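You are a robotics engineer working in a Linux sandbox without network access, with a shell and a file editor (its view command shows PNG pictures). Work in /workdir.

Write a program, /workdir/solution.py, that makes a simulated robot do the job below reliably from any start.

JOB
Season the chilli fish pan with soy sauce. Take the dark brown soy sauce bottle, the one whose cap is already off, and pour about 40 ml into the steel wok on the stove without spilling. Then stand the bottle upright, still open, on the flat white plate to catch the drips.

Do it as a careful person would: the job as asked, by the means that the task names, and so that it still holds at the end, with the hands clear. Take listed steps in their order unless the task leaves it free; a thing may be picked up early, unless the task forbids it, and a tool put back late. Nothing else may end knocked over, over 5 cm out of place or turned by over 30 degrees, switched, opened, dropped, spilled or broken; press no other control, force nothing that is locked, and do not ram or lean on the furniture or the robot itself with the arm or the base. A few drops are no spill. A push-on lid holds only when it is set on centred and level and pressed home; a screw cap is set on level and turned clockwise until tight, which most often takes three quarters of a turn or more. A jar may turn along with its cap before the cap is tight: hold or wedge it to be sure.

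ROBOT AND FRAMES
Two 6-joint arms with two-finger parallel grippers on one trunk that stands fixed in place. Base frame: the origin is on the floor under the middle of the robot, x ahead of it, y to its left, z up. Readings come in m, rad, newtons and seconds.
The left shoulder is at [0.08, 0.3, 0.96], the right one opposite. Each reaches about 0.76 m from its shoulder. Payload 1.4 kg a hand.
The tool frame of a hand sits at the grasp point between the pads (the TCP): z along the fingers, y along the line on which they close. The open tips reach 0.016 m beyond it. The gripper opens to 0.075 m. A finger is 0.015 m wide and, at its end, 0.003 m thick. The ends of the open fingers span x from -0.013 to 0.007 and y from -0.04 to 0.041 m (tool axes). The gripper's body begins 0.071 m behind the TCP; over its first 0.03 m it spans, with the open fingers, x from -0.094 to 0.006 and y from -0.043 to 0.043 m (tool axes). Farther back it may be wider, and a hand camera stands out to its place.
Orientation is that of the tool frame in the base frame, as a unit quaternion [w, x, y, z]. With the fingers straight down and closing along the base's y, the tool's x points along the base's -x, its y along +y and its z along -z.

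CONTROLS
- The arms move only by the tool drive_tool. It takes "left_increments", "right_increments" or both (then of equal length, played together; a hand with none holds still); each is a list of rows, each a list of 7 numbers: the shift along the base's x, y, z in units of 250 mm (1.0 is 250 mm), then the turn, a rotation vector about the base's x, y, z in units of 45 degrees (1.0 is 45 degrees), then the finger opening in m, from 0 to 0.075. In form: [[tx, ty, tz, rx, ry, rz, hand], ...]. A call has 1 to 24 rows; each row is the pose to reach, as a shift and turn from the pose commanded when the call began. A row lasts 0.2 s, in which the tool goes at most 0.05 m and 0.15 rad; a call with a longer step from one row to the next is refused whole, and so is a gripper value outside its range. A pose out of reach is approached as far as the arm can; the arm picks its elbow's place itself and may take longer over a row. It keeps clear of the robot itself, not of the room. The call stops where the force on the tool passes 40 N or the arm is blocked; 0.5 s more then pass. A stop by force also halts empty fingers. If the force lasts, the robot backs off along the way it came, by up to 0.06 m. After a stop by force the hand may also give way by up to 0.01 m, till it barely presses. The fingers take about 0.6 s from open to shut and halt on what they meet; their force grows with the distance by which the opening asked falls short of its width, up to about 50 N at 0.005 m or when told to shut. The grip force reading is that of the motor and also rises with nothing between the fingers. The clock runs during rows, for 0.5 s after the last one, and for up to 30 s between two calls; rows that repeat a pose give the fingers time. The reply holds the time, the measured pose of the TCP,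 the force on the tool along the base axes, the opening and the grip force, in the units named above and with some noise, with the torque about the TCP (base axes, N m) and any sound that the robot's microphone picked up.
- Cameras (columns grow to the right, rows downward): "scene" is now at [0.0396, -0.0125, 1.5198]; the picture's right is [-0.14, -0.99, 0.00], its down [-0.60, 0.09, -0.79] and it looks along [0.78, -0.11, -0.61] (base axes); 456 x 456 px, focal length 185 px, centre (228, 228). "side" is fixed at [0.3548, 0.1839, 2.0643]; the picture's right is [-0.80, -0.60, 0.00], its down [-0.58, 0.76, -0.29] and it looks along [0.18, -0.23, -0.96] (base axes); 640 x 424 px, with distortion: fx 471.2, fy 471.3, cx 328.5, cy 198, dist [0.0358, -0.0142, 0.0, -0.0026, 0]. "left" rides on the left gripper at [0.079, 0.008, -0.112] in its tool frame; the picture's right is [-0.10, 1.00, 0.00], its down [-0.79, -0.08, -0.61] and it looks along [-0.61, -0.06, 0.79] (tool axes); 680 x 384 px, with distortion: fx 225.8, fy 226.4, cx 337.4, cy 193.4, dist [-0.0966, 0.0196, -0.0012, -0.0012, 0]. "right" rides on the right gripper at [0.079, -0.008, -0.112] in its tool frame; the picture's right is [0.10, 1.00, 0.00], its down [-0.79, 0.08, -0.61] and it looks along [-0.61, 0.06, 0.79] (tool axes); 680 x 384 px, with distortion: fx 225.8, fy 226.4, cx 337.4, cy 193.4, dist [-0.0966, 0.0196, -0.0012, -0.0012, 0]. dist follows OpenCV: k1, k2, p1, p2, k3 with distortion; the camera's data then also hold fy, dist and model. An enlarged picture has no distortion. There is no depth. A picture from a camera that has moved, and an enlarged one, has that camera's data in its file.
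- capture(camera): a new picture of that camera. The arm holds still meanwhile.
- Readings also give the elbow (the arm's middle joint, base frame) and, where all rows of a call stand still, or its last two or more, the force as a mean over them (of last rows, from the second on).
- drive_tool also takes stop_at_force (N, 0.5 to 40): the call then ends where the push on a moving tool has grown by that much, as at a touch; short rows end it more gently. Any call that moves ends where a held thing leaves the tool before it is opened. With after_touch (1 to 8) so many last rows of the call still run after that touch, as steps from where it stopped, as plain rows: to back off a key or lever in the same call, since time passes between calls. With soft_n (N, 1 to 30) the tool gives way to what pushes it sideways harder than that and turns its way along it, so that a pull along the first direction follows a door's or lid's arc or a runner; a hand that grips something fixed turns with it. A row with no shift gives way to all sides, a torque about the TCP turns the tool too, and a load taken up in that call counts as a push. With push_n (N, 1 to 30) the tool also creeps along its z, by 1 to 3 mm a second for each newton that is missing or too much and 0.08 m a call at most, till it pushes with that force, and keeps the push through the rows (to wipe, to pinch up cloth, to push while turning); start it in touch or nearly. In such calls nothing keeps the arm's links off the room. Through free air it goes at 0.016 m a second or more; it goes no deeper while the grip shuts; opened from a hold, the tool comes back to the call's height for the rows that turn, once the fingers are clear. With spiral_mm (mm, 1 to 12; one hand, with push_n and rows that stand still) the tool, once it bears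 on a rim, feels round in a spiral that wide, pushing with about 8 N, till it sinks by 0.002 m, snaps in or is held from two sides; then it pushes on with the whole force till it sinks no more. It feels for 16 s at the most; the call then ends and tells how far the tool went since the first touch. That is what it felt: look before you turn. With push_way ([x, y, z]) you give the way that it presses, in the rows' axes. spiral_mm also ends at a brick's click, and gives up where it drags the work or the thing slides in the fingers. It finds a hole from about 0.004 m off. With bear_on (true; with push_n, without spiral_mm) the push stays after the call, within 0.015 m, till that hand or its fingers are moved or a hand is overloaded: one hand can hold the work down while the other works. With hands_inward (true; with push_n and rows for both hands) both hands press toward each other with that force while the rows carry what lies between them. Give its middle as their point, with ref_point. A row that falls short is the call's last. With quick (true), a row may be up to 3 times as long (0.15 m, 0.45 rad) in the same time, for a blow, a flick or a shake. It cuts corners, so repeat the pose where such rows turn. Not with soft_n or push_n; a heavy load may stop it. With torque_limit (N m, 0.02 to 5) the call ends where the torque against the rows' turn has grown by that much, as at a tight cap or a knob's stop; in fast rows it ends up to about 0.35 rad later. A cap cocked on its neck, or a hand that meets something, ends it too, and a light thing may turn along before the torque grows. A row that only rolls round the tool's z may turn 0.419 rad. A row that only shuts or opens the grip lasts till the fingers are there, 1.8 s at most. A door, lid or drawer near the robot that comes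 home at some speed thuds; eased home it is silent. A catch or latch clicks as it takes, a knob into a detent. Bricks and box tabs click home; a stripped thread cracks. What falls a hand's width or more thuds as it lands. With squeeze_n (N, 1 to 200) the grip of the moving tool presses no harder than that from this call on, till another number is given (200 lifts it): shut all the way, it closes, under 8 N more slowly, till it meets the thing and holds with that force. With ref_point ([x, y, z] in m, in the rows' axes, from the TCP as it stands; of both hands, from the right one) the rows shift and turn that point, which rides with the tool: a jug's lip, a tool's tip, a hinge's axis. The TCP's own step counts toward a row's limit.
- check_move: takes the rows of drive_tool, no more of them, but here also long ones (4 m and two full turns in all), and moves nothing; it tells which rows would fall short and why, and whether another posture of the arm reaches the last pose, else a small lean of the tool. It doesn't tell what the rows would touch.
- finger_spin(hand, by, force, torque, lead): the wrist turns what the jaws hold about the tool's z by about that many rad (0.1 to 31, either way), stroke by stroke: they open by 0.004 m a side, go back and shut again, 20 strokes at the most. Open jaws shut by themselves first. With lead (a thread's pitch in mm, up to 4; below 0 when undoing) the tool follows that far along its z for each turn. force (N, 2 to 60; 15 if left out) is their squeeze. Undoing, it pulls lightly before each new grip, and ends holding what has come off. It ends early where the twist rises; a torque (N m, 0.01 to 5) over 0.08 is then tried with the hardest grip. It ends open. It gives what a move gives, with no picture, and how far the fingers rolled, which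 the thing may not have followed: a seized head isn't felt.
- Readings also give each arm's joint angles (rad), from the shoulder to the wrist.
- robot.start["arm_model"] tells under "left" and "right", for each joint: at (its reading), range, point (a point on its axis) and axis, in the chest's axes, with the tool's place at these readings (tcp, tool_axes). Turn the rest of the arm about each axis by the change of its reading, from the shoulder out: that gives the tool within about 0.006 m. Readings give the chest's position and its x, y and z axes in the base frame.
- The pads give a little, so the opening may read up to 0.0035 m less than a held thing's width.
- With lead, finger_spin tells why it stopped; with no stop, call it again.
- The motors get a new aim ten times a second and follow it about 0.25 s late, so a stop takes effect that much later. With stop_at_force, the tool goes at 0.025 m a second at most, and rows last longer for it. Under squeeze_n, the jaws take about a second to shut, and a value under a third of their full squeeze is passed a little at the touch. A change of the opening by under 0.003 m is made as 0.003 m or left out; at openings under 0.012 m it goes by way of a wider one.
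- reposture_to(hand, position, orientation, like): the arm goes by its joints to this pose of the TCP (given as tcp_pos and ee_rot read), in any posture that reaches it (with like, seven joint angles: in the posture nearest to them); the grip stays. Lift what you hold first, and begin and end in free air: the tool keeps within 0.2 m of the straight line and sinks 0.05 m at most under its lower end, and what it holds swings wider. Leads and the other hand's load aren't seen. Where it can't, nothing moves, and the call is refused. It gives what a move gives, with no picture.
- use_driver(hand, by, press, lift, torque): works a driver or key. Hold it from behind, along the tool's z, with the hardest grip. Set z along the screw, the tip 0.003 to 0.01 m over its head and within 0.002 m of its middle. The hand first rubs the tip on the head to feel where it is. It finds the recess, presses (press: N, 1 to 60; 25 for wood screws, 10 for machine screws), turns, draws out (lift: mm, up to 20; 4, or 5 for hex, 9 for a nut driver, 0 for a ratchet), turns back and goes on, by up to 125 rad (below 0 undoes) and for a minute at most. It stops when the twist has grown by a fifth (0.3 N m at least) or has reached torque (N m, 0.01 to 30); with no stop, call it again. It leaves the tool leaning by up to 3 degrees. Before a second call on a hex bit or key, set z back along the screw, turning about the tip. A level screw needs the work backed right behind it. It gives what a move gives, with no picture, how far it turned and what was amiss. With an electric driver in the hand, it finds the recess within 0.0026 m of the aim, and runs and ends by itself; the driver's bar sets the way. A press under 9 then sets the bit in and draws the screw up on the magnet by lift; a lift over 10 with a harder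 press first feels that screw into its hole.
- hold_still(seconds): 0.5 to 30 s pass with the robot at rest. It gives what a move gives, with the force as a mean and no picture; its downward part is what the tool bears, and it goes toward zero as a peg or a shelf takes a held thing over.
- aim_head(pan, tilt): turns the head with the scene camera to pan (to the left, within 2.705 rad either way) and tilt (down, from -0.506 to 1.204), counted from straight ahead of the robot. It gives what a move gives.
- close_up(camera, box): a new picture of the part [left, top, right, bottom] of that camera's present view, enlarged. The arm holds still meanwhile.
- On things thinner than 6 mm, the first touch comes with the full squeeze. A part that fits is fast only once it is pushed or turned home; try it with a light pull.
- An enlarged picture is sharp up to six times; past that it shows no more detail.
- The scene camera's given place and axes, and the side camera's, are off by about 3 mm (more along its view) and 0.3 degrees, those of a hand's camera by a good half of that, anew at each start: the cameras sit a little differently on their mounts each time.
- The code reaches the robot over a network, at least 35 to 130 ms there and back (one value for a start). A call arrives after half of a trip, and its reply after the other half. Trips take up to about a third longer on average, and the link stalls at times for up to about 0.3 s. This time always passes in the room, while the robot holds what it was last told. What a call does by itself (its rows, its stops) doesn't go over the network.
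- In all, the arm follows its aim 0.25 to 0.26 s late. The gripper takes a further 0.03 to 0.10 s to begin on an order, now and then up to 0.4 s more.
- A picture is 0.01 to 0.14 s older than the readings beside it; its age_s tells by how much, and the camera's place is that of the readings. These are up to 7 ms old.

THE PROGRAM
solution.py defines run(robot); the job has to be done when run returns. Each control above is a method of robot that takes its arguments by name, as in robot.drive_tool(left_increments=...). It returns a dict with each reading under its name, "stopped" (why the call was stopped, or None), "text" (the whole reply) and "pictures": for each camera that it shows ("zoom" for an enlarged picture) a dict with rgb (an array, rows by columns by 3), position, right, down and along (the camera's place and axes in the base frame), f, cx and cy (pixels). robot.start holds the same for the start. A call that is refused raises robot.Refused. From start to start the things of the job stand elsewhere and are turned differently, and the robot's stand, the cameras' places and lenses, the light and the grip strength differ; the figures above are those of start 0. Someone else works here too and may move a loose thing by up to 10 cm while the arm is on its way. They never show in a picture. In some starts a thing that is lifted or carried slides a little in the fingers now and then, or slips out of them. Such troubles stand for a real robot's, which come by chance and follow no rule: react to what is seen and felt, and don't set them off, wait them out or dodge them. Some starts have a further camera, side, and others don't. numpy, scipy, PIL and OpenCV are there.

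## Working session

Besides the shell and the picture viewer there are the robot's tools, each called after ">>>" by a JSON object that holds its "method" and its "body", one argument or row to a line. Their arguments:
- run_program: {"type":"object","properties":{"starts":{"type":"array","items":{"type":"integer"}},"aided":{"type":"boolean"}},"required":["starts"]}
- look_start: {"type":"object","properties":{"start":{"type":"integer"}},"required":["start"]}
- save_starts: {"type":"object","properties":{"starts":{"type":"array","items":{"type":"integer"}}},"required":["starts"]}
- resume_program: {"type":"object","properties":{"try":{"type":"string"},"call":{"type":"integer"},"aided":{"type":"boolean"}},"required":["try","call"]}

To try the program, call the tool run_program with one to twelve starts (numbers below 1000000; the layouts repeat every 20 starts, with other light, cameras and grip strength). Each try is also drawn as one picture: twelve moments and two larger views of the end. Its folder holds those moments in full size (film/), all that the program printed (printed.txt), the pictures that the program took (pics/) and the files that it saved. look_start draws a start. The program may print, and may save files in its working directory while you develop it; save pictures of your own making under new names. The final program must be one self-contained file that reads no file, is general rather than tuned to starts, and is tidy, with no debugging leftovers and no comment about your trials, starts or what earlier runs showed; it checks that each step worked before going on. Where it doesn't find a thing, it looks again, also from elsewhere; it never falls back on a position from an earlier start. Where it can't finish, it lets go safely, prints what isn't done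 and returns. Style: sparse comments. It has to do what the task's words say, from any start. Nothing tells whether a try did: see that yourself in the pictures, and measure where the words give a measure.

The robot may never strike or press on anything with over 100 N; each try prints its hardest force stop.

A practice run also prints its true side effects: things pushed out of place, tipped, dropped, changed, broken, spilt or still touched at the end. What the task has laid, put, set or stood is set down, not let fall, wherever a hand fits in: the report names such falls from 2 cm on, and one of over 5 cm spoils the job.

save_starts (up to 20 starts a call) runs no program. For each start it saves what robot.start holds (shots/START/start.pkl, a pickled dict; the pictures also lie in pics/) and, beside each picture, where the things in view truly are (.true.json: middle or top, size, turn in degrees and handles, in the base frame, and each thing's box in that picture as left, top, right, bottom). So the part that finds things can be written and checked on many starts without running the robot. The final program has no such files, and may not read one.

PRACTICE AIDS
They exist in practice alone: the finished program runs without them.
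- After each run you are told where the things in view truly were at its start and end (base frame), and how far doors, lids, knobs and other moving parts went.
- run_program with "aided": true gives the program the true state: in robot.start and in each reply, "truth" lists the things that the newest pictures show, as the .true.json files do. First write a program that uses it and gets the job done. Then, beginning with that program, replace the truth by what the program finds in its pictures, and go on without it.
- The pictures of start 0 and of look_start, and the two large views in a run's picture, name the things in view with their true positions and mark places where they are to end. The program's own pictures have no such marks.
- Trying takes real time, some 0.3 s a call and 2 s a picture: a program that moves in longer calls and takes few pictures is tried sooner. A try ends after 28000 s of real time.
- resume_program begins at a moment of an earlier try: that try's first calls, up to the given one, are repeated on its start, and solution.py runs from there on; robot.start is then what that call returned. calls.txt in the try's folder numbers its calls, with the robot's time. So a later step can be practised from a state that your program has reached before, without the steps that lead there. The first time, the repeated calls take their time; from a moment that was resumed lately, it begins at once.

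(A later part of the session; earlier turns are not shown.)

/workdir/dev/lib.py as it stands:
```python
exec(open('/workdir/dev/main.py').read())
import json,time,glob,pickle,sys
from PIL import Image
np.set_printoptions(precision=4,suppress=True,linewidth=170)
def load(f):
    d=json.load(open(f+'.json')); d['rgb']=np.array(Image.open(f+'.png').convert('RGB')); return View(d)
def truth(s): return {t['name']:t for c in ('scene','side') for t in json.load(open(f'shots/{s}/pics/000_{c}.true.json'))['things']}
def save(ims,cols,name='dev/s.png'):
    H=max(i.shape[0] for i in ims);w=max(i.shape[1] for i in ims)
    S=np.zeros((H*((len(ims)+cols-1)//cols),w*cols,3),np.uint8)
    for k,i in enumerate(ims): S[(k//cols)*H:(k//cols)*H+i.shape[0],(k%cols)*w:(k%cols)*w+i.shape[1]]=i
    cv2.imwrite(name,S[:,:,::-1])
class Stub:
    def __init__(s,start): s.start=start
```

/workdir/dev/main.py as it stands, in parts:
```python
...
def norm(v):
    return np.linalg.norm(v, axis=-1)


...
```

```bash
cd /workdir && cat src/c_arm.py
```

```text
# ---------------------------------------------------------------- looking round

class Eyes:
    """Finds things with the head's camera, and with the side camera where there is one."""

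    def __init__(self, robot):
        self.robot = robot
        self.pan = robot.start["head pan, tilt"][0]
        self.views = {c: View(p) for c, p in robot.start["pictures"].items() if c in ("scene", "side")}

    def outlooks(self, thorough):
        yield "scene"
        if thorough:
            if "side" in self.views:
                yield "side"
            for turn in (0.5, -0.5, 0.0):
                self.robot.aim_head(pan=self.pan + turn, tilt=0.75)
                yield "scene"

    def zoom(self, camera, points):
        view = self.views[camera]
        uv = view.project(points)
        half = np.clip(np.ptp(uv, axis=0).max() / 2, view.size.min() / 12, view.size.min() / 2)
        middle = np.clip((uv.min(0) + uv.max(0)) / 2, half, view.size - half)
        box = [int(round(v)) for v in (*(middle - half), *(middle + half))]
        return View(self.robot.close_up(camera=camera, box=box)["pictures"]["zoom"])

    def search(self, guesses, confirm, near, thorough):
        if near is not None and (found := confirm("scene", near)) is not None:
            return found
        for camera in self.outlooks(thorough):
            self.views[camera] = View(self.robot.capture(camera=camera)["pictures"][camera])
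            for guess in guesses(self.views[camera]):
                if (found := confirm(camera, guess)) is not None:
                    return found
        return None

    def bottle(self, near=None, thorough=True):
        """Foot of the standing bottle."""
        def confirm(camera, guess):
            view = self.zoom(camera, guess[None] + 0.06 * UP)
            found = find_bottle(view, guess, UP, (0.11, 0.11, 0), (0.001, 0.002, 1), lean=0.005)
            if found and abs(found[0][2] - COUNTER) < 0.03 and found[1][2] > 0.99:
                return along_sight(view, found[0], guess[2])

        return self.search(bottle_guesses, confirm, near, thorough)

    def plate(self, near=None, thorough=True):
        """Middle of the plate's rim."""
        def confirm(camera, guess):
            view = self.zoom(camera, guess + (PLATE_R + 0.1) * ring(8))
            centre, share = fit_disc(view, guess, PLATE_R, 0.11)
            inner, outer = (sample(view.log_gray(2), view.project(centre + k * PLATE_R * ring(40))) for k in (0.6, 1.2))
            if share > 0.35 and np.mean(inner - outer > 0.5) > 0.35:
                return centre

        return self.search(lambda view: disc_guesses(view, PLATE_R, PLATE_TOP), confirm, near, thorough)

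    def wok(self, near=None, thorough=True):
        """Middle of the wok's rim, and the way that the skimmer in it points."""
        def confirm(camera, guess):
            view = self.zoom(camera, guess + 0.25 * ring(8))
            centre, share = fit_disc(view, guess, WOK_R, 0.08)
            if share > 0.4:
                way, clearness = find_skimmer(view, centre)
                return Wok(centre, way) if clearness > 0.12 else None

        return self.search(lambda view: disc_guesses(view, WOK_R, WOK_RIM), confirm, near, thorough)


class Wok:
    def __init__(self, centre, skimmer_way):
        self.centre = centre
        self.skimmer = skimmer_points(centre, skimmer_way, [-0.03, 0.26])

    def clearance(self, balls):
        """Room between each ball and the wok with its stove, the skimmer or the counter."""
        points = balls[:, :3]
        out, above = norm(points[:, :2] - self.centre[:2]) - HANDLES_R, points[:, 2] - HANDLES_TOP
        room = np.where((out > 0) & (above > 0), np.hypot(out, above), np.maximum(out, above))
        room = np.minimum(room, segment_distance(points, *self.skimmer) - 0.025)
        return np.minimum(room, points[:, 2] - COUNTER) - balls[:, 3]


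# ---------------------------------------------------------------- arm

class Arm:
    """One arm. Its q and its poses are the true ones: the readings plus offsets learnt by sight."""

    def __init__(self, robot, side):
        self.robot, self.side = robot, side
        start = robot.start
        model, chest, origin = start["arm_model"][side], np.array(start["chest axes"]).T, start["chest position"]
        self.used = np.flatnonzero(norm(np.array(model["axis"])) > 0.5)
        self.zero = np.array(model["at"])[self.used]
        self.low, self.high = np.array(model["range"])[self.used].T
        self.points = np.array(model["point"])[self.used] @ chest.T + origin
        self.axes = unit(np.array(model["axis"])[self.used] @ chest.T)
        self.tcp = chest @ model["tcp"] + origin
        self.tool = Rotation.from_matrix(chest @ np.array(model["tool_axes"]).T).as_matrix()
        self.offset, self.shift, self.sightings = np.zeros(6), np.zeros(3), []
        self.opening, self.held, self.least_gap = OPEN, None, 0.0
        self.note(start)
        (p, R), self.camera = self.fk(self.read)[:2], View(start["pictures"][side])
        self.camera.pos, self.camera.axes = R.T @ (self.camera.pos - p), R.T @ self.camera.axes

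    @property
    def q(self):
        return self.read + self.offset

    def fk(self, q):
        """TCP, tool axes, and each joint's point and axis."""
        R, shift, points, axes = np.eye(3), self.shift, [], []
        for point, axis, turn in zip(self.points, self.axes, rot(self.axes * (q - self.zero)[:, None])):
            points.append(R @ point + shift)
            axes.append(R @ axis)
            shift, R = shift + R @ (point - turn @ point), R @ turn
        return R @ self.tcp + shift, R @ self.tool, np.array(points), np.array(axes)

    def ik(self, p, R):
        q = self.posture(p)
        for _ in range(60):
            p0, R0, points, axes = self.fk(q)
            error = np.r_[p - p0, 0.25 * rotvec(R @ R0.T)]
            if norm(error) < 2e-4:
                return q
            J = np.vstack([np.cross(axes, p0 - points).T, 0.25 * axes.T])
            step = np.linalg.solve(J.T @ J + 1e-4 * np.eye(6), J.T @ error)
            q = np.clip(q + step * min(1, 0.4 / np.abs(step).max()), self.low + self.offset, self.high + self.offset)
        return None

    def azimuth(self, p):
        return np.arctan2(p[1] - self.points[0, 1], p[0] - self.points[0, 0])

    def heading(self):
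        x, y, _ = self.fk(self.q)[1][:, 2]
        return np.arctan2(y, x)

    def posture(self, p):
        """A posture that points toward p, elbow up."""
        return np.array([self.azimuth(p) * self.axes[0, 2], 0.2, 1.7, 0.0, np.pi / 2, 0.0])

    def placed(self, bottle, q=None):
        """A bottle's foot and axis from tool axes into the base frame."""
        p, R = self.fk(self.q if q is None else q)[:2]
        return p + R @ bottle[0], R @ bottle[1]

    def in_tool(self, foot, axis):
        p, R = self.fk(self.q)[:2]
        return R.T @ (foot - p), R.T @ axis

    def balls(self, q):
        p, R, points, _ = self.fk(q)
        parts = [np.c_[p + HAND[:, :3] @ R.T, HAND[:, 3]], np.c_[np.linspace(points[2], points[3], 7), np.full(7, 0.04)]]
        if self.held:
            middles = self.held[0] + np.outer([0.012, 0.05, 0.1, 0.155], self.held[1])
            parts.append(np.c_[p + middles @ R.T, [0.028, 0.026, 0.026, 0.017]])
        return np.vstack(parts)

    def learn(self, seen, foot):
        """Fit the offsets so that the bottle seen from the hand stands upright at this foot."""
        self.sightings = self.sightings[-2:] + [(self.read, seen, foot)]

        def misfit(x):
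            parts = [x[:6] / np.radians([1.5, 0.9, 3, 6, 3, 9]), x[6:] / 0.03]
            for read, bottle, place in self.sightings:
                f, a = self.placed(bottle, read + x[:6])
                parts += [(f - self.shift + x[6:] - place) / [0.012, 0.012, 0.008], a[:2] / 0.05]
            return np.concatenate(parts)

        x = least_squares(misfit, np.r_[self.offset, self.shift], loss="cauchy", x_scale=0.01).x
        self.offset, self.shift = x[:6], x[6:]

    def look(self, around=None):
        """A picture from the hand, enlarged round some points if given; all in tool axes."""
        if around is None:
            view = View(self.robot.capture(camera=self.side)["pictures"][self.side])
        else:
            uv = np.clip(self.camera.project(around), 0, self.camera.size)
            box = [int(v) for v in (*uv.min(0), *uv.max(0))]
            view = View(self.robot.close_up(camera=self.side, box=box)["pictures"]["zoom"])
        view.pos, view.axes = self.camera.pos, self.camera.axes
        return view

    def note(self, reply):
        self.read = np.array(reply[self.side + "_joint angles"])[self.used]
        self.gap = reply[self.side + "_finger_gap"]
        stopped = reply.get("stopped") or ""
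        if self.held and (self.gap < self.least_gap or "left the tool" in stopped):
            # The gap tells how far up the shoulder or neck the fingers now are.
            height = np.interp(self.gap, [0.023, 0.029, 0.038, 0.047, 0.048], [0.155, 0.133, 0.118, 0.103, GRIP_H])
            foot, axis = self.held
            self.held = (foot - (height + foot @ axis) * axis, axis) if self.gap > 0.015 else None
            self.least_gap = self.gap - 0.004
            raise Slipped
        if stopped:
            raise Failed(f"the arm was stopped ({stopped})")

    def take(self, bottle):
        self.held, self.least_gap = bottle, self.gap - 0.003

    def wait(self, seconds):
        self.note(self.robot.hold_still(seconds=seconds))

    def drive(self, poses, **options):
        """Drive through poses as they are to read."""
        p0, R0 = self.fk(self.read)[:2]
        for first in range(0, len(poses), 24):
            part = poses[first:first + 24]
            rows = [np.r_[(p - p0) / 0.25, rotvec(R @ R0.T) / (np.pi / 4), self.opening].tolist() for p, R in part]
            self.note(self.robot.drive_tool(**{self.side + "_increments": rows}, **options))
            p0, R0 = part[-1]

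    def sweep(self, pose_at, pace):
        """Drive along pose_at(0..1), easing in and out."""
        marks = [pose_at(t) for t in np.linspace(0, 1, 21)]
        need = max(max(norm(p - p0) / 0.04, norm(rotvec(R @ R0.T)) / 0.12) for (p0, R0), (p, R) in zip(marks, marks[1:]))
        count = max(1, int(np.ceil(20 * need * 1.5 / pace)))
        t = np.arange(1, count + 1) / count
        self.drive([pose_at(s) for s in t * t * (3 - 2 * t)])

    def follow(self, path, pace=1.0):
        """Follow path(0..1) in joint space."""
        self.sweep(lambda t: self.fk(path(t) - self.offset)[:2], pace)

    def turn_joints(self, change, pace=1.0):
        q = self.q
        self.follow(lambda t: q + t * change, pace)

    def line(self, p, R, pace=1.0):
        q = self.ik(p, R)
        if q is None:
            raise Failed(f"the {self.side} arm doesn't reach {np.round(p, 2)}")
        (p0, R0), (p1, R1) = self.fk(self.read)[:2], self.fk(q - self.offset)[:2]
        self.sweep(lambda t: (p0 + t * (p1 - p0), rot(t * rotvec(R1 @ R0.T)) @ R0), pace)

    def fingers(self, opening):
        self.opening = opening
        self.drive([self.fk(self.read)[:2]] * 5)


# ---------------------------------------------------------------- planning

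def park_pose(arm, azimuth):
    return at_height(arm.points[0] + PARK_R * heading(azimuth), PARK_Z), side_grip(azimuth)


def upright_pose(bottle, foot, azimuth):
    """The tool's pose that has the bottle (given in tool axes) standing at the foot."""
    R = side_grip(azimuth) @ rot(np.cross(bottle[1], GRIP[1]))
    return foot - R @ bottle[0], R


def best_azimuth(arm, bottle, foot, wok):
    """The hand's heading at a standing place that keeps it clear of the stove on its way in and out."""
    def worth(turn):
        azimuth, room = arm.azimuth(foot) + turn, 0.04
        for shift in (0 * UP, (CARRY_Z - foot[2]) * UP, -STAND_OFF * side_grip(azimuth)[:, 2]):
            q = arm.ik(*upright_pose(bottle, foot + shift, azimuth))
            if q is None:
                return -1.0
            room = min(room, wok.clearance(arm.balls(q) + [0, 0, 0.03, 0]).min())
        return room - 0.02 * abs(turn)

    return arm.azimuth(foot) + max((0.0, -0.2, 0.2, -0.4, 0.4), key=worth)


def plan_pour(arm, wok):
    """Joint angles with the bottle nearly level and its lip over the wok, and the wrist's turn that tilts it on."""
    hand_side = np.sign(arm.azimuth(arm.fk(arm.q)[0]) - arm.azimuth(wok.centre))
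    roll = hand_side * np.sign(arm.axes[5] @ arm.tool[:, 2]) * np.eye(6)[5]
    front = unit(UP - arm.held[1][2] * arm.held[1])
    head, across = at_height(wok.skimmer[0], WOK_RIM), unit(np.cross(UP, wok.skimmer[1] - wok.skimmer[0]))
    across *= np.sign(across @ (arm.fk(arm.q)[0] - wok.centre))

    def cost(q):
        foot, axis = arm.placed(arm.held, q)
        lip = foot + BOTTLE_H * axis
        landing = at_height(lip + 0.01 * axis, WOK_RIM)
        off = norm(landing - wok.centre)
        to_skimmer = min((landing - head) @ across - 0.008, norm(landing - head) - 0.05)
        room = np.concatenate([wok.clearance(arm.balls(q + turn * roll)) - margin
                               for turn, margin in ((-0.3, 0.032), (0.0, 0.025), (0.12, 0.025))])
        return np.r_[200 * (axis[2] - 0.07), 25 * ((arm.fk(q)[1] @ front)[2] + 0.07), 20 * (lip[2] - 1.18),
                     8 * off, 100 * max(0, off - 0.08), 60 * max(0, 0.025 - to_skimmer),
                     5 * max(0, 0.95 - q[2]), 40 * max(0, 0.61 - q[2]), 0.4 * (q[4] - np.pi / 2),
                     150 * np.minimum(0, room), 10 * np.maximum(0, np.r_[arm.low + 0.25 - q, q - arm.high + 0.25])]

    starts = [arm.posture(wok.centre) + 1.5 * roll + [0, 0.2, -0.3, 0, yaw, 0] for yaw in (-0.4, 0.4)]
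    q = min((least_squares(cost, q, max_nfev=40) for q in starts), key=lambda fit: fit.cost).x
    foot, axis = arm.placed(arm.held, q)
    if norm((foot + BOTTLE_H * axis - wok.centre)[:2]) > WOK_R - 0.018 or wok.clearance(arm.balls(q)).min() < 0.008:
        raise Failed("the arm doesn't reach over the wok")
    return q, roll


def plan_route(arm, goal, wok):
    """A curve in joint space that keeps clear of the wok and tilts the bottle no further than at its ends."""
    start, steps = arm.q, np.linspace(0, 1, 14)[1:-1, None]

    def curve(knots, t):
        return (1 - t) ** 3 * start + 3 * t * (1 - t) * ((1 - t) * knots[:6] + t * knots[6:]) + t ** 3 * goal

    def room(q):
        return wok.clearance(arm.balls(q))

    def tilt(q):
        return angle_between(arm.placed(arm.held or GRIP, q)[1], UP)

    need = np.minimum(0.045, np.minimum(room(start) + 0.08 * steps, room(goal) + 0.08 * (1 - steps)))
    most, straight = max(tilt(start), tilt(goal)), np.r_[2 * start + goal, start + 2 * goal] / 3

    def cost(knots):
        path = curve(knots, steps)
        return np.r_[knots - straight, 100 * np.maximum(0, need - [room(q) for q in path]).ravel(),
                     [10 * max(0, tilt(q) - most) for q in path], 10 * np.maximum(0, min(0.8, start[2], goal[2]) - path[:, 2]),
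                     10 * np.maximum(0, np.r_[arm.low + 0.1 - path, path - arm.high + 0.1]).ravel()]

    knots = least_squares(cost, straight, max_nfev=15).x
    return lambda t: curve(knots, t)
```

```bash
cd /workdir && cat src/d_job.py
```

```text
# ---------------------------------------------------------------- the job

class Job:
    def __init__(self, robot):
        self.robot, self.eyes = robot, Eyes(robot)
        self.arm = self.bottle = self.plate = self.wok = None
        self.full, self.poured, self.on_plate = None, 0.0, False

    def run(self):
        self.survey()
        for _ in range(8):
            try:
                self.pick_up()
                if self.poured < ENOUGH_ML:
                    self.pour()
                self.stand_on_plate()
            except Slipped:
                print("The bottle slid in the fingers; taking it anew.")
                self.put_back()
            self.bottle = self.find(self.eyes.bottle, self.bottle, "the bottle standing")
            self.plate = self.find(self.eyes.plate, self.plate, "the plate")
            self.on_plate = norm((self.bottle - self.plate)[:2]) < 0.045
            if self.on_plate and self.poured >= ENOUGH_ML:
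                return
        raise Failed("the bottle doesn't stay in the fingers")

    def find(self, finder, near, name):
        """Look for a thing; if it doesn't show, swing the raised arm aside and look again."""
        found = finder(near)
        for swing in (0.3, -0.3) if self.arm else ():
            if found is None:
                change = swing * np.eye(6)[0]
                if self.wok is None or self.wok.clearance(self.arm.balls(self.arm.q + change)).min() > 0.03:
                    self.arm.turn_joints(change, 0.6)
                    found = finder(near)
                    self.arm.turn_joints(-change, 0.6)
        if found is None:
            raise Failed(f"I can't find {name}")
        return found

    def survey(self):
        arms = [Arm(self.robot, side) for side in ("left", "right")]
        self.bottle, self.plate, wok = self.eyes.bottle(), self.eyes.plate(), self.eyes.wok(thorough=False)
        if self.bottle is None or self.plate is None:
            for arm in arms:
                self.park(arm)
            self.bottle = self.find(self.eyes.bottle, self.bottle, "the bottle")
            self.plate = self.find(self.eyes.plate, self.plate, "the plate")
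        goals = [(self.bottle, 0.0), (self.plate, 0.0)] + ([(wok.centre, 0.15)] if wok else [])
        self.arm = min(arms, key=lambda arm: max(norm((p - arm.points[0])[:2]) - short for p, short in goals))
        self.park(self.arm)
        self.arm.line(*park_pose(self.arm, self.arm.azimuth(self.bottle)))
        self.wok = self.find(self.eyes.wok, wok and wok.centre, "the wok")

    @staticmethod
    def park(arm):
        arm.line(*park_pose(arm, arm.azimuth(arm.fk(arm.q)[0])))

    def back_off(self):
        """Draw the open fingers back from the bottle, and raise them."""
        p, R = self.arm.fk(self.arm.q)[0], side_grip(self.arm.heading())
        back = next((p - d * R[:, 2] for d in (STAND_OFF, 0.05) if self.arm.ik(p - d * R[:, 2], R) is not None), p)
        self.arm.line(back, R, 0.6)
        self.arm.line(at_height(back, max(back[2], PARK_Z)), R)

    def let_go(self):
        arm = self.arm
        arm.held = None
        arm.fingers(OPEN)
        if arm.placed(GRIP)[1][2] > 0.9:
            self.back_off()
            self.park(arm)
        else:
            arm.follow(plan_route(arm, arm.ik(*park_pose(arm, arm.azimuth(self.bottle))), self.wok), 0.6)

    def sight_bottle(self, expected):
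        """The bottle as the hand's camera sees it, in tool axes, or None."""
        view = self.arm.look()
        *pose, share = fit_bottle(view, *expected, 0.1)
        if share > 0.75:
            return pose
        return find_bottle(view, *expected, (0.035, 0.042, 0.045), (0.005, 0.0035, 0.0013), (-0.1, -0.033, 0.033, 0.1))

    def pick_up(self):
        arm = self.arm
        for _ in range(5):
            azimuth = best_azimuth(arm, GRIP, self.bottle, self.wok)
            p, R = upright_pose(GRIP, self.bottle, azimuth)
            arm.line(at_height(p - STAND_OFF * R[:, 2], PARK_Z), R)
            before, self.bottle = self.bottle, self.find(self.eyes.bottle, self.bottle, "the bottle")
            if norm(self.bottle - before) > 0.015:
                continue
            if self.close_in(azimuth):
                arm.fingers(0.0)
                if 0.045 < arm.gap < 0.056 and (held := self.sight_bottle(GRIP)):
                    arm.take(held)
                    self.on_plate = False
                    arm.line(*upright_pose(held, at_height(arm.placed(held)[0], CARRY_Z), azimuth), 0.5)
                    return
                arm.fingers(OPEN)
            self.back_off()
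            self.bottle = self.find(self.eyes.bottle, self.bottle, "the bottle")
        raise Failed("I can't get hold of the bottle")

    def close_in(self, azimuth):
        """Bring the open fingers round the bottle, steering by the hand's camera."""
        arm, foot = self.arm, self.bottle
        if norm((foot - self.plate)[:2]) < PLATE_R:
            self.bottle = at_height(foot, PLATE_FLOOR)
        for stand_off, tolerance in ((STAND_OFF, 0.015), (0.04, 0.008), (0.0, 0.004)):
            for _ in range(3):
                p, R = upright_pose(GRIP, foot, azimuth)
                arm.line(p - stand_off * R[:, 2], R, 0.6)
                seen = self.sight_bottle(arm.in_tool(foot, UP))
                if seen is None or norm((arm.placed(seen)[0] - self.bottle)[:2]) > 0.03:
                    return False
                arm.learn(seen, self.bottle)
                foot = arm.placed(seen)[0]
                error = seen[0] + GRIP_H * (seen[1] - GRIP[1]) - GRIP[0] - [0, 0, stand_off]
                if norm(error * [0.6, 1, 0.6]) < tolerance:
                    break
        return norm(error * [0.6, 1, 0.6]) < 0.009

    def check_grip(self, for_pouring=False):
        """Follow the bottle if it has slid in the fingers; tells how far it went."""
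        old, moved = self.arm.held, 0.0
        if new := self.sight_bottle(old):
            # The pads fix the bottle between them, so only a slide in their plane is taken over.
            foot, axis = (np.array([n[0], o[1], n[2]]) for n, o in zip(new, old))
            moved = max(norm(foot - old[0] + height * (axis - old[1])) for height in (0, BOTTLE_H))
            if moved > 0.002:
                self.arm.held = foot, unit(axis)
        foot, axis = self.arm.held
        if for_pouring and (-foot @ axis > GRIP_H + 0.018 or angle_between(axis, GRIP[1]) > 0.25):
            raise Slipped
        return moved

    def tilt(self):
        return angle_between(self.arm.placed(self.arm.held)[1], UP)

    def reach_over_wok(self):
        """Bring the lip over the wok, with the bottle not yet tilted enough to pour; gives the turn that tilts it."""
        arm = self.arm
        self.check_grip(for_pouring=True)
        for _ in range(3):
            q, roll = plan_pour(arm, self.wok)
            goal = q - 0.3 * roll
            arm.follow(plan_route(arm, goal, self.wok), 0.6)
            if norm(arm.fk(goal)[0] - arm.fk(arm.q)[0]) > 0.008:
                arm.turn_joints(goal - arm.q, 0.3)
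            seen = self.eyes.wok(self.wok.centre, thorough=False)
            wok_moved = seen is not None and norm(seen.centre - self.wok.centre) > 0.015
            if wok_moved:
                self.wok = seen
            if self.check_grip(for_pouring=True) < 0.008 and not wok_moved:
                break
        return roll

    def gauge(self, settle):
        """The ml in the tilted bottle, or None."""
        self.arm.wait(settle)
        self.check_grip(for_pouring=True)
        foot, axis = self.arm.held
        corners = lattice(foot + 0.014 * axis, [axis, [0, 1, 0]], (0.022, 0.034), (0.044, 0.068)).reshape(-1, 3)
        return see_sauce(self.arm.look(corners), foot, axis, self.arm.in_tool(UP, UP)[1])

    def tilt_to(self, tilt, roll):
        self.arm.turn_joints((tilt - self.tilt()) * roll, 0.4)

    def gauge_below_brim(self, ml, margins, roll):
        """The ml in the bottle, taken at several tilts that let nothing out; the guess given counts as one reading."""
        readings = [ml]
        for margin in np.radians(margins):
            self.tilt_to(brim_tilt(np.median(readings)) - margin, roll)
            if (reading := self.gauge(1.2)) is not None:
                readings.append(reading)
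        return np.median(readings)

    def pour(self):
        roll = self.reach_over_wok()
        before, ml = None, self.gauge(0.8)
        while self.tilt() < np.radians(79) and (None in (before, ml) or abs(ml - before) > 10):
            self.tilt_to(self.tilt() + np.radians(2.5), roll)
            before, ml = ml, self.gauge(0.8)
        if ml is None:
            raise Failed("I can't see the sauce's level")
        ml = self.gauge_below_brim(ml, (5, 4, 3, 2), roll)
        self.full = self.full or ml
        self.poured = self.full - ml
        for _ in range(3):
            if self.poured >= ENOUGH_ML + 0.5 or ml < 5:
                break
            try:
                ml = self.trickle(ml, roll)
            finally:
                self.arm.turn_joints(-0.06 * roll, 0.4)
            ml = self.gauge_below_brim(ml, (3, 4, 5, 4), roll)
            self.poured = self.full - ml
        print(f"Poured {self.poured:.0f} of {self.full:.0f} ml.")
        if self.poured < ENOUGH_ML:
            raise Failed("too little sauce came out")

    def trickle(self, ml, roll):
        """Tilt on in small steps, watching the level, till the dose has run out; gives the ml left."""
        limit, flow, lags = brim_tilt(self.full - DOSE_ML) + np.radians(3), 0.0, [np.radians(1.5)]
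        self.tilt_to(brim_tilt(ml), roll)
        for _ in range(50):
            left = DOSE_ML - self.poured
            if left < 2.5 + flow / 2:
                break
            step = flow < np.clip(left / 5, 1.0, 4.0) and self.tilt() < limit
            if step:
                self.arm.turn_joints(np.radians(np.clip(left / 20, 0.3, 0.8)) * roll, 0.1)
            reading = self.gauge(0.8 if step else 0.6)
            if reading is not None and -10 < ml - reading < 20:
                lags.append(self.tilt() - brim_tilt(reading))
            else:
                reading = min(ml, brim_ml(self.tilt() - np.median(lags[-5:])))
            flow, ml = max(ml - reading, 0.0), reading
            self.poured = self.full - ml
        return ml

    def hover(self, foot):
        """Carry the bottle upright to above a place; gives the hand's heading there."""
        self.check_grip()
        azimuth = best_azimuth(self.arm, self.arm.held, foot, self.wok)
        q = self.arm.ik(*upright_pose(self.arm.held, at_height(foot, CARRY_Z), azimuth))
        if q is None:
            raise Failed(f"the arm doesn't reach {np.round(foot, 2)}")
        self.arm.follow(plan_route(self.arm, q, self.wok), 0.6)
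        self.check_grip()
        return azimuth

    def stand_on_plate(self):
        for _ in range(4):
            spot = at_height(self.plate, PLATE_FLOOR)
            azimuth = self.hover(spot)
            self.plate = self.find(self.eyes.plate, self.plate, "the plate")
            if norm((self.plate - spot)[:2]) < 0.02:
                self.arm.line(*upright_pose(self.arm.held, spot + 0.035 * UP, azimuth), 0.5)
                if (seen := self.eyes.plate(self.plate, thorough=False)) is not None:
                    self.plate = seen
                if norm((self.plate - spot)[:2]) < 0.02:
                    return self.set_down(spot, azimuth)
                self.arm.line(*upright_pose(self.arm.held, at_height(spot, CARRY_Z), azimuth), 0.5)
        raise Failed("the plate doesn't stay in its place")

    def set_down(self, spot, azimuth):
        """Lower the bottle till the hand stops following, then let go and draw back."""
        arm, stalls = self.arm, 0
        self.check_grip()
        if arm.placed(arm.held)[0][2] > spot[2] + 0.015:
            arm.line(*upright_pose(arm.held, spot + 0.015 * UP, azimuth), 0.3)
        for _ in range(30):
            height = arm.placed(arm.held)[0][2]
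            arm.line(*upright_pose(arm.held, at_height(spot, height - 0.003), azimuth))
            lower = arm.placed(arm.held)[0][2]
            stalls = stalls + 1 if height - lower < 0.001 else 0
            if stalls >= (3 if lower < spot[2] + 0.01 else 5) or lower < spot[2] - 0.02:
                break
        self.bottle, self.on_plate = spot, norm((spot - self.plate)[:2]) < 0.045
        self.let_go()

    def put_back(self, plate_will_do=True):
        """Stand the bottle, however it hangs, where it came from or on the plate, and clear the hand."""
        arm = self.arm
        while arm.held:
            try:
                foot = arm.placed(arm.held)[0]
                if norm((foot - self.bottle)[:2]) < 0.03:
                    self.set_down(at_height(foot, self.bottle[2]), arm.heading())
                elif plate_will_do and (self.poured >= ENOUGH_ML or self.plate_covers(self.bottle)):
                    self.stand_on_plate()
                else:
                    self.set_down(self.bottle, self.hover(self.bottle))
            except Slipped:
                continue
        if arm.opening < OPEN:
            self.let_go()

    def plate_covers(self, spot):
        self.plate = self.find(self.eyes.plate, self.plate, "the plate")
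        return norm((self.plate - spot)[:2]) < PLATE_R + 0.04

    def give_up(self):
        """Leave the bottle standing and the hand clear."""
        for plate_will_do in (True, False) if self.arm else ():
            try:
                return self.put_back(plate_will_do)
            except (Failed, self.robot.Refused) as trouble:
                print(f"Trouble in standing the bottle down: {trouble}.")


def run(robot):
    job = Job(robot)
    try:
        job.run()
        print("Done: the bottle stands open on the plate.")
    except (Failed, robot.Refused) as trouble:
        job.give_up()
        print(f"Not done: {trouble}. Poured {job.poured:.0f} of {DOSE_ML:.0f} ml;",
              "the bottle is on the plate." if job.on_plate else "the bottle is not on the plate.")
```

```bash
cd /workdir && ls runs | tail -12 && python dev/t14.py 009 && cat runs/009_start18/printed.txt | head -30 && cat dev/wrap.py
```

```text
008_start5
008_start6
008_start8
008_start9
009_start11
009_start15
009_start16
009_start17
009_start18
009_start19
009_start20
009_start5
009_start11 clear est 27 true 24 lip z 1224..1233 r 79..80 tcp-plan z [-15 -15 -12  -4  -2  -2  -2]
009_start15 clear est 27 true 27 lip z 1227..1232 r 78..79 tcp-plan z [-15 -15 -13  -9 -11  -5  -6]
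009_start16 clear est 28 true 25 lip z 1216..1222 r 76..78 tcp-plan z [-16 -16 -16 -14 -11  -3  -5]
009_start17 clear est 34 true 38 lip z 1229..1233 r 72..73 tcp-plan z [-11 -11 -11 -11  -8   0  -3]
009_start18 clear est 31 true 28 lip z 1224..1232 r 83..84 tcp-plan z [-10 -10 -10  -9  -7   0  -1]
009_start19 clear est 27 true 28 lip z 1220..1231 r 83..85 tcp-plan z [-11 -11 -13  -9  -9  -5  -1]
009_start20 clear est 17 true 16 lip z 1210..1232 r 113..121 tcp-plan z [-17  -8 -17 -17 -11  -4  -3]
009_start5 clear est 29 true 27 lip z 1222..1233 r 86..88 tcp-plan z [-12 -12 -10 -10  -9  -7  -4]
The bottle slid in the fingers; taking it anew.
The bottle slid in the fingers; taking it anew.
Poured 37 of 90 ml.
Done: the bottle stands open on the plate.


# ---- dev logging
import pickle as _pk, sys as _sys, traceback as _tb
_LOG=[]; _N=[0]; _job=[None]
class _Proxy:
    def __init__(s,r): s._r=r; s.start=r.start; s.Refused=r.Refused
    def __getattr__(s,name):
        def f(**kw):
            _N[0]+=1; r=getattr(s._r,name)(**kw); a=_job[0] and _job[0].arm
            st=[fr.name for fr in _tb.extract_stack()[-9:-1]]
            _LOG.append(dict(n=_N[0],call=name,kw=kw,stack=st,reply={k:v for k,v in r.items() if k!='pictures'},offset=a and np.r_[a.offset,a.shift],held=a and a.held))
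            return r
        return f
def _spy(name,keep=lambda a:None):
    g=globals(); fn=g[name]
    def f(*a,**k):
        r=fn(*a,**k); _LOG.append(dict(n=_N[0],fn=name,args=keep(a),out=r)); return r
    g[name]=f
for _n in ('fit_disc','find_skimmer','find_bottle','fit_bottle'): _spy(_n,lambda a:a[1:3])
_spy('see_sauce',lambda a:(a[1:],a[0].pos,a[0].axes)); _spy('plan_pour'); _spy('best_azimuth')
_run=run; _init=Job.__init__
def _i(s,r): _job[0]=s; _init(s,r)
Job.__init__=_i
def run(robot):
    try: _run(_Proxy(robot))
    finally: _pk.dump(dict(start={k:v for k,v in robot.start.items()},log=_LOG),open('log.pkl','wb'))
```

```bash
cd /workdir && python dev/trace.py 009_start18 | cut -c1-200 | head -90
```

```text
   2 find_bottle [array([0.363, 0.182, 0.913]), array([-0.007, -0.004,  1.   ])]
   4 fit_disc [array([0.597, 0.273, 0.929]), np.float64(0.975)]
   6 fit_disc [array([ 0.685, -0.059,  1.116]), np.float64(0.758)]
   6 find_skimmer [np.float64(-2.548), np.float32(0.162)]
7 t5.7 survey.park.line n18 d[  7   7 136] p[ 244  467 1170] Fz0.5 g75.1 
8 t9.1 <module>.survey.line n14 d[  50 -257    0] p[ 294  211 1166] Fz-0.5 g75.1 
   9 fit_disc [array([ 0.685, -0.058,  1.116]), np.float64(0.783)]
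   9 find_skimmer [np.float64(-2.548), np.float32(0.16)]
10 t10.2 <module>.pick_up.line n1 d[ 0 -1  4] p[ 294  209 1168] Fz-4.4 g75.1 
   11 find_bottle [array([0.363, 0.182, 0.913]), array([-0.007, -0.004,  1.   ])]
12 t13.0 pick_up.close_in.line n10 d[   0    1 -152] p[ 293  211 1021] Fz2.4 g75.1 
   13 find_bottle [array([ 0.086, -0.009,  0.109]), array([-0.94,  0.02, -0.34])]
14 t14.9 pick_up.close_in.line n4 d[ 34 -20 -28] p[ 334  196 1000] Fz2.1 g75.1 
16 t16.2 pick_up.close_in.line n3 d[ 32 -15 -12] p[363 182 979] Fz-0.8 g75.1 
18 t17.2 pick_up.close_in.line n1 d[ 2 -1  7] p[370 180 990] Fz-2.4 g75.1 
20 t19.1 <module>.pick_up.fingers n5 d[0 0 0] p[370 180 990] Fz0.0 g49.0 
22 t20.9 <module>.pick_up.line n11 d[  1   1 139] p[ 369  179 1058] foot z979.0 tilt 1.1 Fz0.1 g22.9 {'stopped': 'stopped in row 6 (left hand): the held thing left the tool; the commanded pose is now 
   23 true-est [-18.  -3.   7.] tilt 1 1.1
   23 find_bottle None
24 t22.0 put_back.set_down.line n1 d[-2  2 -3] p[ 368  181 1057] foot z902.4 tilt 0.5 Fz4.5 g22.9 
25 t22.8 put_back.set_down.line n1 d[ 0  1 -3] p[ 368  182 1058] foot z903.2 tilt 0.7 Fz2.9 g22.6 
26 t23.6 put_back.set_down.line n1 d[-1 -1 -3] p[ 368  182 1058] foot z902.7 tilt 0.9 Fz2.8 g22.6 
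27 t25.6 set_down.let_go.fingers n5 d[0 0 0] p[ 368  182 1055] Fz2.4 g74.2 
28 t27.4 let_go.back_off.line n6 d[-73  30  31] p[ 293  211 1077] Fz-4.9 g74.2 
29 t28.9 let_go.back_off.line n4 d[ 2  0 93] p[ 296  211 1170] Fz-5.3 g74.2 
30 t29.8 let_go.park.line n1 d[-2  1  0] p[ 294  212 1173] Fz1.7 g74.2 
   31 find_bottle [array([0.352, 0.18 , 0.914]), array([-0.008, -0.006,  1.   ])]
   32 fit_disc [array([0.597, 0.273, 0.929]), np.float64(0.975)]
33 t31.0 <module>.pick_up.line n1 d[-10  -2  -3] p[ 284  210 1171] Fz-2.4 g74.2 
   34 find_bottle [array([0.352, 0.18 , 0.914]), array([-0.007, -0.006,  1.   ])]
35 t33.8 pick_up.close_in.line n10 d[  -1    0 -156] p[ 283  210 1015] Fz2.8 g74.2 
37 t35.4 pick_up.close_in.line n4 d[ 42 -16 -18] p[323 194 999] Fz4.0 g74.2 
39 t36.7 pick_up.close_in.line n3 d[ 34 -13 -13] p[356 181 981] Fz0.5 g74.2 
41 t38.6 <module>.pick_up.fingers n5 d[0 0 0] p[356 180 982] Fz-0.1 g49.6 
   42 find_bottle [array([ 0.067, -0.001,  0.022]), array([-0.939, -0.004, -0.345])]
43 t41.8 <module>.pick_up.line n11 d[ -1   0 139] p[ 352  182 1111] foot z1040.4 tilt 1.9 Fz-3.3 g48.4 
   44 true-est [-16.  -2.  -1.] tilt 1 1.9
45 t47.9 pour.reach_over_wok n24 d[282 -93 120] p[ 635   89 1227] foot z1188.8 tilt 58.8 Fz-5.8 g46.7 
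46 t50.1 pour.reach_over_wok n8 d[ 40 -19 -23] p[ 675   70 1212] foot z1185.6 tilt 69.0 Fz-1.7 g46.7 
   47 fit_disc [array([ 0.685, -0.059,  1.116]), np.float64(0.675)]
   47 find_skimmer [np.float64(-2.548), np.float32(0.173)]
   48 true-est [-18.   4.  -3.] tilt 69 69.0
49 t53.2 pour.reach_over_wok n7 d[-1  0 -3] p[ 674   71 1210] foot z1184.5 tilt 70.7 Fz-0.3 g46.1 
   50 fit_disc [array([0.596, 0.272, 0.929]), np.float64(0.367)]
   51 true-est [-29. -29.   9.] tilt 71 70.7
   52 fit_disc [array([ 0.474, -0.511,  0.929]), np.float64(0.217)]
   53 fit_disc [array([0.722, 0.817, 0.929]), np.float64(0.242)]
   54 fit_disc [array([0.808, 0.252, 0.929]), np.float64(0.2)]
   55 fit_disc [array([0.596, 0.272, 0.929]), np.float64(0.333)]
   56 true-est [-29. -30.   9.] tilt 71 70.7
   57 fit_disc [array([0.588, 0.265, 0.929]), np.float64(0.975)]
   58 true-est [-29. -30.   9.] tilt 71 70.7
   58 find_bottle [array([ 0.074, -0.002,  0.004]), array([-0.935,  0.008, -0.355])]
59 t60.8 put_back.hover n24 d[-283  101  -74] p[ 394  170 1135] foot z1064.4 tilt 5.0 Fz3.2 g46.1 
60 t62.2 put_back.hover n4 d[-18   3 -16] p[ 377  173 1121] foot z1051.2 tilt 1.5 Fz1.5 g46.1 
   61 true-est [-12.  -4.  -2.] tilt 4 1.5
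   62 true-est [-12.  -4.  -1.] tilt 4 3.4
63 t66.4 put_back.set_down.line n16 d[  -1    1 -124] p[371 174 995] foot z923.3 tilt 0.8 Fz-3.0 g46.1 
64 t67.2 put_back.set_down.line n1 d[ 5 -1 -3] p[376 174 994] foot z922.4 tilt 0.3 Fz1.5 g46.1 
65 t68.0 put_back.set_down.line n1 d[ 0  0 -3] p[376 174 991] foot z918.9 tilt 0.3 Fz2.1 g46.1 
66 t68.8 put_back.set_down.line n1 d[ 0  0 -3] p[376 174 987] foot z915.1 tilt 0.2 Fz1.3 g46.1 
67 t69.6 put_back.set_down.line n1 d[ 0  0 -3] p[376 175 986] foot z913.9 tilt 0.1 Fz0.6 g46.1 
68 t70.4 put_back.set_down.line n1 d[ 0 -1 -3] p[377 174 983] foot z911.2 tilt 0.1 Fz2.0 g46.1 
69 t71.2 put_back.set_down.line n1 d[-1  0 -3] p[377 173 984] foot z911.5 tilt 0.9 Fz2.4 g46.1 
70 t72.0 put_back.set_down.line n1 d[-2  1 -3] p[377 173 983] foot z911.1 tilt 0.8 Fz1.8 g46.1 
71 t72.8 put_back.set_down.line n1 d[-1  0 -3] p[377 173 983] foot z911.1 tilt 0.8 Fz0.5 g46.1 
72 t74.6 set_down.let_go.fingers n5 d[0 0 0] p[377 173 983] Fz1.4 g75.1 
73 t76.5 let_go.back_off.line n6 d[-73  30  31] p[ 301  203 1006] Fz-2.7 g75.1 
74 t78.5 let_go.back_off.line n7 d[  3   0 164] p[ 304  203 1172] Fz-4.4 g75.1 
75 t79.3 let_go.park.line n1 d[-12   5  -2] p[ 293  207 1175] Fz2.6 g75.1 
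   76 find_bottle [array([0.356, 0.181, 0.912]), array([-0.006, -0.004,  1.   ])]
   77 fit_disc [array([0.597, 0.273, 0.929]), np.float64(0.958)]
78 t80.5 <module>.pick_up.line n1 d[-7  3 -5] p[ 288  209 1171] Fz2.1 g75.1 
   79 find_bottle [array([0.357, 0.181, 0.912]), array([-0.006, -0.004,  1.   ])]
80 t83.4 pick_up.close_in.line n10 d[  -1    0 -155] p[ 284  210 1013] Fz2.0 g75.1 
82 t84.9 pick_up.close_in.line n4 d[ 43 -17 -15] p[327 194 999] Fz0.1 g75.1 
84 t86.3 pick_up.close_in.line n3 d[ 33 -13 -13] p[357 182 978] Fz-1.4 g75.1 
86 t87.2 pick_up.close_in.line n1 d[ 3 -2  8] p[360 181 985] Fz-1.1 g75.1 
88 t89.2 <module>.pick_up.fingers n5 d[0 0 0] p[361 181 984] Fz0.4 g48.4 
90 t92.1 <module>.pick_up.line n11 d[  0   0 140] p[ 360  180 1115] foot z1041.2 tilt 1.6 Fz-4.9 g48.4 
   91 true-est [-12.  -3.   1.] tilt 1 1.6
92 t98.2 pour.reach_over_wok n24 d[286 -97 108] p[ 645   84 1222] foot z1188.7 tilt 63.8 Fz-6.4 g48.4 
93 t99.9 pour.reach_over_wok n5 d[ 18 -13 -13] p[ 665   70 1214] foot z1186.2 tilt 69.1 Fz-1.4 g48.4 
   94 fit_disc [array([ 0.685, -0.059,  1.116]), np.float64(0.65)]
   94 find_skimmer [np.float64(-2.531), np.float32(0.174)]
   95 true-est [-9. -3. -1.] tilt 70 69.1
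  98 t101.6 tilt 69.1 (70) ml 91.5 run
99 t102.9 pour.tilt_to.turn_joints n2 d[0 1 2] p[ 666   70 1215] foot z1190.7 tilt 71.4 Fz-0.2 g48.4 
  102 t104.3 tilt 71.4 (72) ml 93.9 run
  106 t108.1 tilt 78.5 (79) ml 91.5 pour
```

```bash
cd /workdir && cat > dev/t20.py <<'E'
import pickle,glob,sys,numpy as np
for d in sorted(glob.glob('runs/%s*'%(sys.argv[1] if len(sys.argv)>1 else ''))):
    try: L=pickle.load(open(d+'/log.pkl','rb'))
    except Exception as e: continue
    last={}; out=[]
    def items(t):
        return t if isinstance(t,list) else (t or {}).get('things',[])
    seq=[(0,L['start'].get('truth'),None)]+[(e['n'],e['reply'].get('truth'),e['held']) for e in L['log'] if 'call' in e]
    for n,t,held in seq:
        if not t: continue
        if isinstance(t,dict): t=sum([v for v in t.values() if isinstance(v,list)],[])
        for th in t:
            nm=th.get('name'); p=th.get('middle') or th.get('top')
            if p is None: continue
            p=np.array(p)
            if nm in last and np.linalg.norm(p-last[nm][1])>0.015 and not ('soy' in nm and 'cap' not in nm and (held or last[nm][2])):
                out.append((nm,last[nm][0],n,np.round(1000*(p-last[nm][1]))))
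            last[nm]=(n,p,held)
    print(d,len(last),out)
E
python dev/t20.py | cut -c1-260; python - <<'E'
import pickle
L=pickle.load(open('/workdir/runs/009_start18/log.pkl','rb'))
t=L['start']['truth']
print(type(t)); 
for x in (t if isinstance(t,list) else list(t.items()))[:30]: print(str(x)[:170])
E
```

```text
<class 'list'>
{'name': 'soy sauce bottle', 'centre': [0.354, 0.179, 0.994], 'size': [0.051, 0.051, 0.168], 'yaw': 96.0, 'tilt': 0, 'foot_top_z': [0.91, 1.078]}
{'name': 'steel kadai', 'centre': [0.672, -0.06, 1.076], 'size': [0.385, 0.298, 0.11], 'yaw': -89.0, 'tilt': 0, 'foot_top_z': [1.021, 1.131], 'handles': [[0.676, -0.241, 
{'name': 'serving plate', 'centre': [0.584, 0.269, 0.92], 'size': [0.2, 0.197, 0.02], 'yaw': 74.0, 'tilt': 0, 'foot_top_z': [0.91, 0.93]}
{'name': 'back right burner knob', 'centre': [0.522, -0.338, 0.954], 'handles': [[0.503, -0.338, 0.954]], 'moves': 'turns', 'axis': [-1.0, 0.0, 0.0], 'pivot': [0.525, -0.
{'name': 'back left burner knob', 'centre': [0.522, -0.205, 0.954], 'handles': [[0.503, -0.205, 0.954]], 'moves': 'turns', 'axis': [-1.0, 0.0, 0.0], 'pivot': [0.525, -0.2
{'name': 'front right burner knob', 'centre': [0.522, -0.471, 0.954], 'handles': [[0.503, -0.471, 0.954]], 'moves': 'turns', 'axis': [-1.0, 0.0, 0.0], 'pivot': [0.525, -0
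{'name': 'bottle cap', 'centre': [0.5, 0.5, 0.918], 'size': [0.031, 0.031, 0.016], 'yaw': -90.0, 'tilt': 0, 'foot_top_z': [0.91, 0.926]}
{'name': 'front left burner knob', 'centre': [0.522, -0.072, 0.954], 'handles': [[0.503, -0.072, 0.954]], 'moves': 'turns', 'axis': [-1.0, 0.0, 0.0], 'pivot': [0.525, -0.
{'name': 'tablespoon', 'centre': [0.48, 0.7, 0.919], 'size': [0.204, 0.042, 0.018], 'yaw': -90.0, 'tilt': 0, 'foot_top_z': [0.91, 0.928], 'handles': [[0.48, 0.728, 0.919]
{'name': 'igniter button', 'centre': [0.54, -0.007, 0.951], 'handles': [[0.535, -0.007, 0.951]], 'moves': 'slides', 'axis': [1.0, 0.0, 0.0], 'now': -0.0, 'shut_open': [0.
{'name': 'pan support', 'centre': [0.667, -0.375, 1.012], 'size': [0.226, 0.226, 0.039], 'yaw': -41.0, 'tilt': 0, 'foot_top_z': [0.993, 1.032]}
{'name': 'small burner head', 'centre': [0.667, -0.375, 1.008], 'size': [0.068, 0.068, 0.017], 'yaw': -40.0, 'tilt': 0, 'foot_top_z': [1.0, 1.017]}
{'name': 'top drawer unit drawer', 'centre': [0.562, 0.435, 0.779], 'handles': [[0.317, 0.435, 0.797]], 'moves': 'slides', 'axis': [-1.0, 0.0, 0.0], 'now': 0.0, 'shut_ope
{'name': 'steel skimmer', 'centre': [0.608, -0.115, 1.103], 'size': [0.341, 0.097, 0.105], 'yaw': -142.0, 'tilt': 10, 'foot_top_z': [1.022, 1.185], 'handles': [[0.532, -0Traceback (most recent call last):
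  File "/workdir/dev/t20.py", line 8, in <module>
    seq=[(0,L['start'].get('truth'),None)]+[(e['n'],e['reply'].get('truth'),e['held']) for e in L['log'] if 'call' in e]
            ~^^^^^^^^^
TypeError: list indices must be integers or slices, not str
```

```bash
cd /workdir && sed -i "s/th.get('middle') or th.get('top')/th.get('centre')/; s/    last={}; out=\[\]/    if not isinstance(L,dict): continue\n    last={}; out=[]/" dev/t20.py && python dev/t20.py | cut -c1-240
```

```text
runs/005_start1 20 [('pan support', 10, 10, array([  5., 315.,   0.])), ('pan support', 10, 11, array([  -5., -315.,    0.])), ('pan support', 11, 11, array([  5., 315.,   0.])), ('pan support', 11, 12, array([  -5., -315.,    0.])), ('pan 
runs/005_start7 23 [('pan support', 0, 0, array([-226., -220.,    0.])), ('pan support', 0, 1, array([226., 220.,   0.])), ('pan support', 1, 1, array([-226., -220.,    0.])), ('pan support', 1, 2, array([226., 220.,   0.])), ('pan support'
runs/006_start1 22 [('pan support', 10, 10, array([  5., 315.,   0.])), ('pan support', 10, 11, array([  -5., -315.,    0.])), ('pan support', 11, 11, array([  5., 315.,   0.])), ('pan support', 11, 12, array([  -5., -315.,    0.])), ('pan 
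runs/007_start10 20 [('pan support', 16, 16, array([  5., 315.,   0.])), ('pan support', 16, 17, array([  -5., -315.,    0.])), ('pan support', 17, 17, array([  5., 315.,   0.])), ('pan support', 17, 18, array([  -5., -315.,    0.])), ('pan
runs/007_start14 22 [('pan support', 14, 14, array([  5., 315.,   0.])), ('pan support', 14, 15, array([  -5., -315.,    0.])), ('pan support', 15, 15, array([  5., 315.,   0.])), ('pan support', 15, 16, array([  -5., -315.,    0.])), ('pan
runs/007_start3 23 [('pan support', 14, 14, array([  5., 315.,   0.])), ('pan support', 14, 15, array([  -5., -315.,    0.])), ('pan support', 15, 15, array([  5., 315.,   0.])), ('pan support', 15, 16, array([  -5., -315.,    0.])), ('pan 
runs/007_start7 23 [('pan support', 0, 0, array([-226., -220.,    0.])), ('pan support', 0, 1, array([226., 220.,   0.])), ('pan support', 1, 1, array([-226., -220.,    0.])), ('pan support', 1, 2, array([226., 220.,   0.])), ('pan support'
runs/008_start0 21 [('pan support', 0, 0, array([  5., 315.,   0.])), ('pan support', 0, 1, array([  -5., -315.,    0.])), ('pan support', 1, 1, array([  5., 315.,   0.])), ('pan support', 1, 2, array([  -5., -315.,    0.])), ('pan support'
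runs/008_start11 21 [('pan support', 14, 14, array([  5., 315.,   0.])), ('pan support', 14, 15, array([  -5., -315.,    0.])), ('pan support', 15, 15, array([  5., 315.,   0.])), ('pan support', 15, 16, array([  -5., -315.,    0.])), ('pan
runs/008_start12 23 [('pan support', 0, 0, array([-226., -220.,    0.])), ('pan support', 0, 1, array([226., 220.,   0.])), ('pan support', 1, 1, array([-226., -220.,    0.])), ('pan support', 1, 2, array([226., 220.,   0.])), ('pan support
runs/008_start13 21 [('pan support', 0, 0, array([  5., 315.,   0.])), ('pan support', 0, 1, array([  -5., -315.,    0.])), ('pan support', 1, 1, array([  5., 315.,   0.])), ('pan support', 1, 2, array([  -5., -315.,    0.])), ('pan support
runs/008_start2 22 [('pan support', 0, 0, array([  -5., -315.,    0.])), ('pan support', 0, 1, array([  5., 315.,   0.])), ('pan support', 1, 1, array([  -5., -315.,    0.])), ('pan support', 1, 2, array([  5., 315.,   0.])), ('pan support'
runs/008_start4 21 [('pan support', 12, 12, array([  5., 315.,   0.])), ('pan support', 12, 13, array([  -5., -315.,    0.])), ('pan support', 13, 13, array([  5., 315.,   0.])), ('pan support', 14, 14, array([  -5., -315.,    0.])), ('pan 
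runs/008_start5 20 [('pan support', 14, 14, array([  5., 315.,   0.])), ('pan support', 14, 15, array([  -5., -315.,    0.])), ('pan support', 15, 15, array([  5., 315.,   0.])), ('pan support', 16, 16, array([  -5., -315.,    0.])), ('pan 
runs/008_start6 21 [('fried fish piece', 23, 23, array([ -7., -52.,  -2.])), ('fried fish piece', 23, 23, array([28., 89.,  3.])), ('fried fish piece', 23, 24, array([-21., -37.,  -1.])), ('fried fish piece', 24, 24, array([ -7., -52.,  -2.
runs/008_start8 21 [('pan support', 0, 0, array([  5., 315.,   0.])), ('pan support', 0, 1, array([  -5., -315.,    0.])), ('pan support', 1, 1, array([  5., 315.,   0.])), ('pan support', 1, 2, array([  -5., -315.,    0.])), ('pan support'
runs/008_start9 20 [('pan support', 10, 10, array([  5., 315.,   0.])), ('pan support', 10, 11, array([  -5., -315.,    0.])), ('pan support', 11, 11, array([  5., 315.,   0.])), ('pan support', 11, 12, array([  -5., -315.,    0.])), ('pan 
runs/009_start11 21 [('pan support', 18, 18, array([  5., 315.,   0.])), ('pan support', 18, 19, array([  -5., -315.,    0.])), ('pan support', 19, 19, array([  5., 315.,   0.])), ('pan support', 19, 20, array([  -5., -315.,    0.])), ('pan
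runs/009_start15 20 [('pan support', 12, 12, array([  5., 315.,   0.])), ('pan support', 12, 13, array([  -5., -315.,    0.])), ('pan support', 13, 13, array([  5., 315.,   0.])), ('pan support', 13, 14, array([  -5., -315.,    0.])), ('pan
runs/009_start16 23 [('pan support', 0, 0, array([-225., -219.,    0.])), ('pan support', 0, 1, array([225., 219.,   0.])), ('pan support', 1, 1, array([-225., -219.,    0.])), ('pan support', 1, 2, array([225., 219.,   0.])), ('pan support
runs/009_start17 17 [('pan support', 23, 23, array([ 192., -172.,    0.])), ('pan support', 23, 24, array([-192.,  172.,    0.])), ('pan support', 24, 24, array([ 192., -172.,    0.])), ('pan support', 24, 25, array([-192.,  172.,    0.])),
runs/009_start18 21 [('pan support', 14, 14, array([  5., 315.,   0.])), ('pan support', 14, 15, array([  -5., -315.,    0.])), ('pan support', 15, 15, array([  5., 315.,   0.])), ('pan support', 15, 16, array([  -5., -315.,    0.])), ('pan
runs/009_start19 21 [('pan support', 0, 0, array([  5., 315.,   0.])), ('pan support', 0, 1, array([  -5., -315.,    0.])), ('pan support', 1, 1, array([  5., 315.,   0.])), ('pan support', 1, 2, array([  -5., -315.,    0.])), ('pan support
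runs/009_start20 21 [('pan support', 0, 0, array([  5., 315.,   0.])), ('pan support', 0, 1, array([  -5., -315.,    0.])), ('pan support', 1, 1, array([  5., 315.,   0.])), ('pan support', 1, 2, array([  -5., -315.,    0.])), ('pan support
runs/009_start5 20 [('pan support', 14, 14, array([  5., 315.,   0.])), ('pan support', 14, 15, array([  -5., -315.,    0.])), ('pan support', 15, 15, array([  5., 315.,   0.])), ('pan support', 16, 16, array([  -5., -315.,    0.])), ('pan 
```

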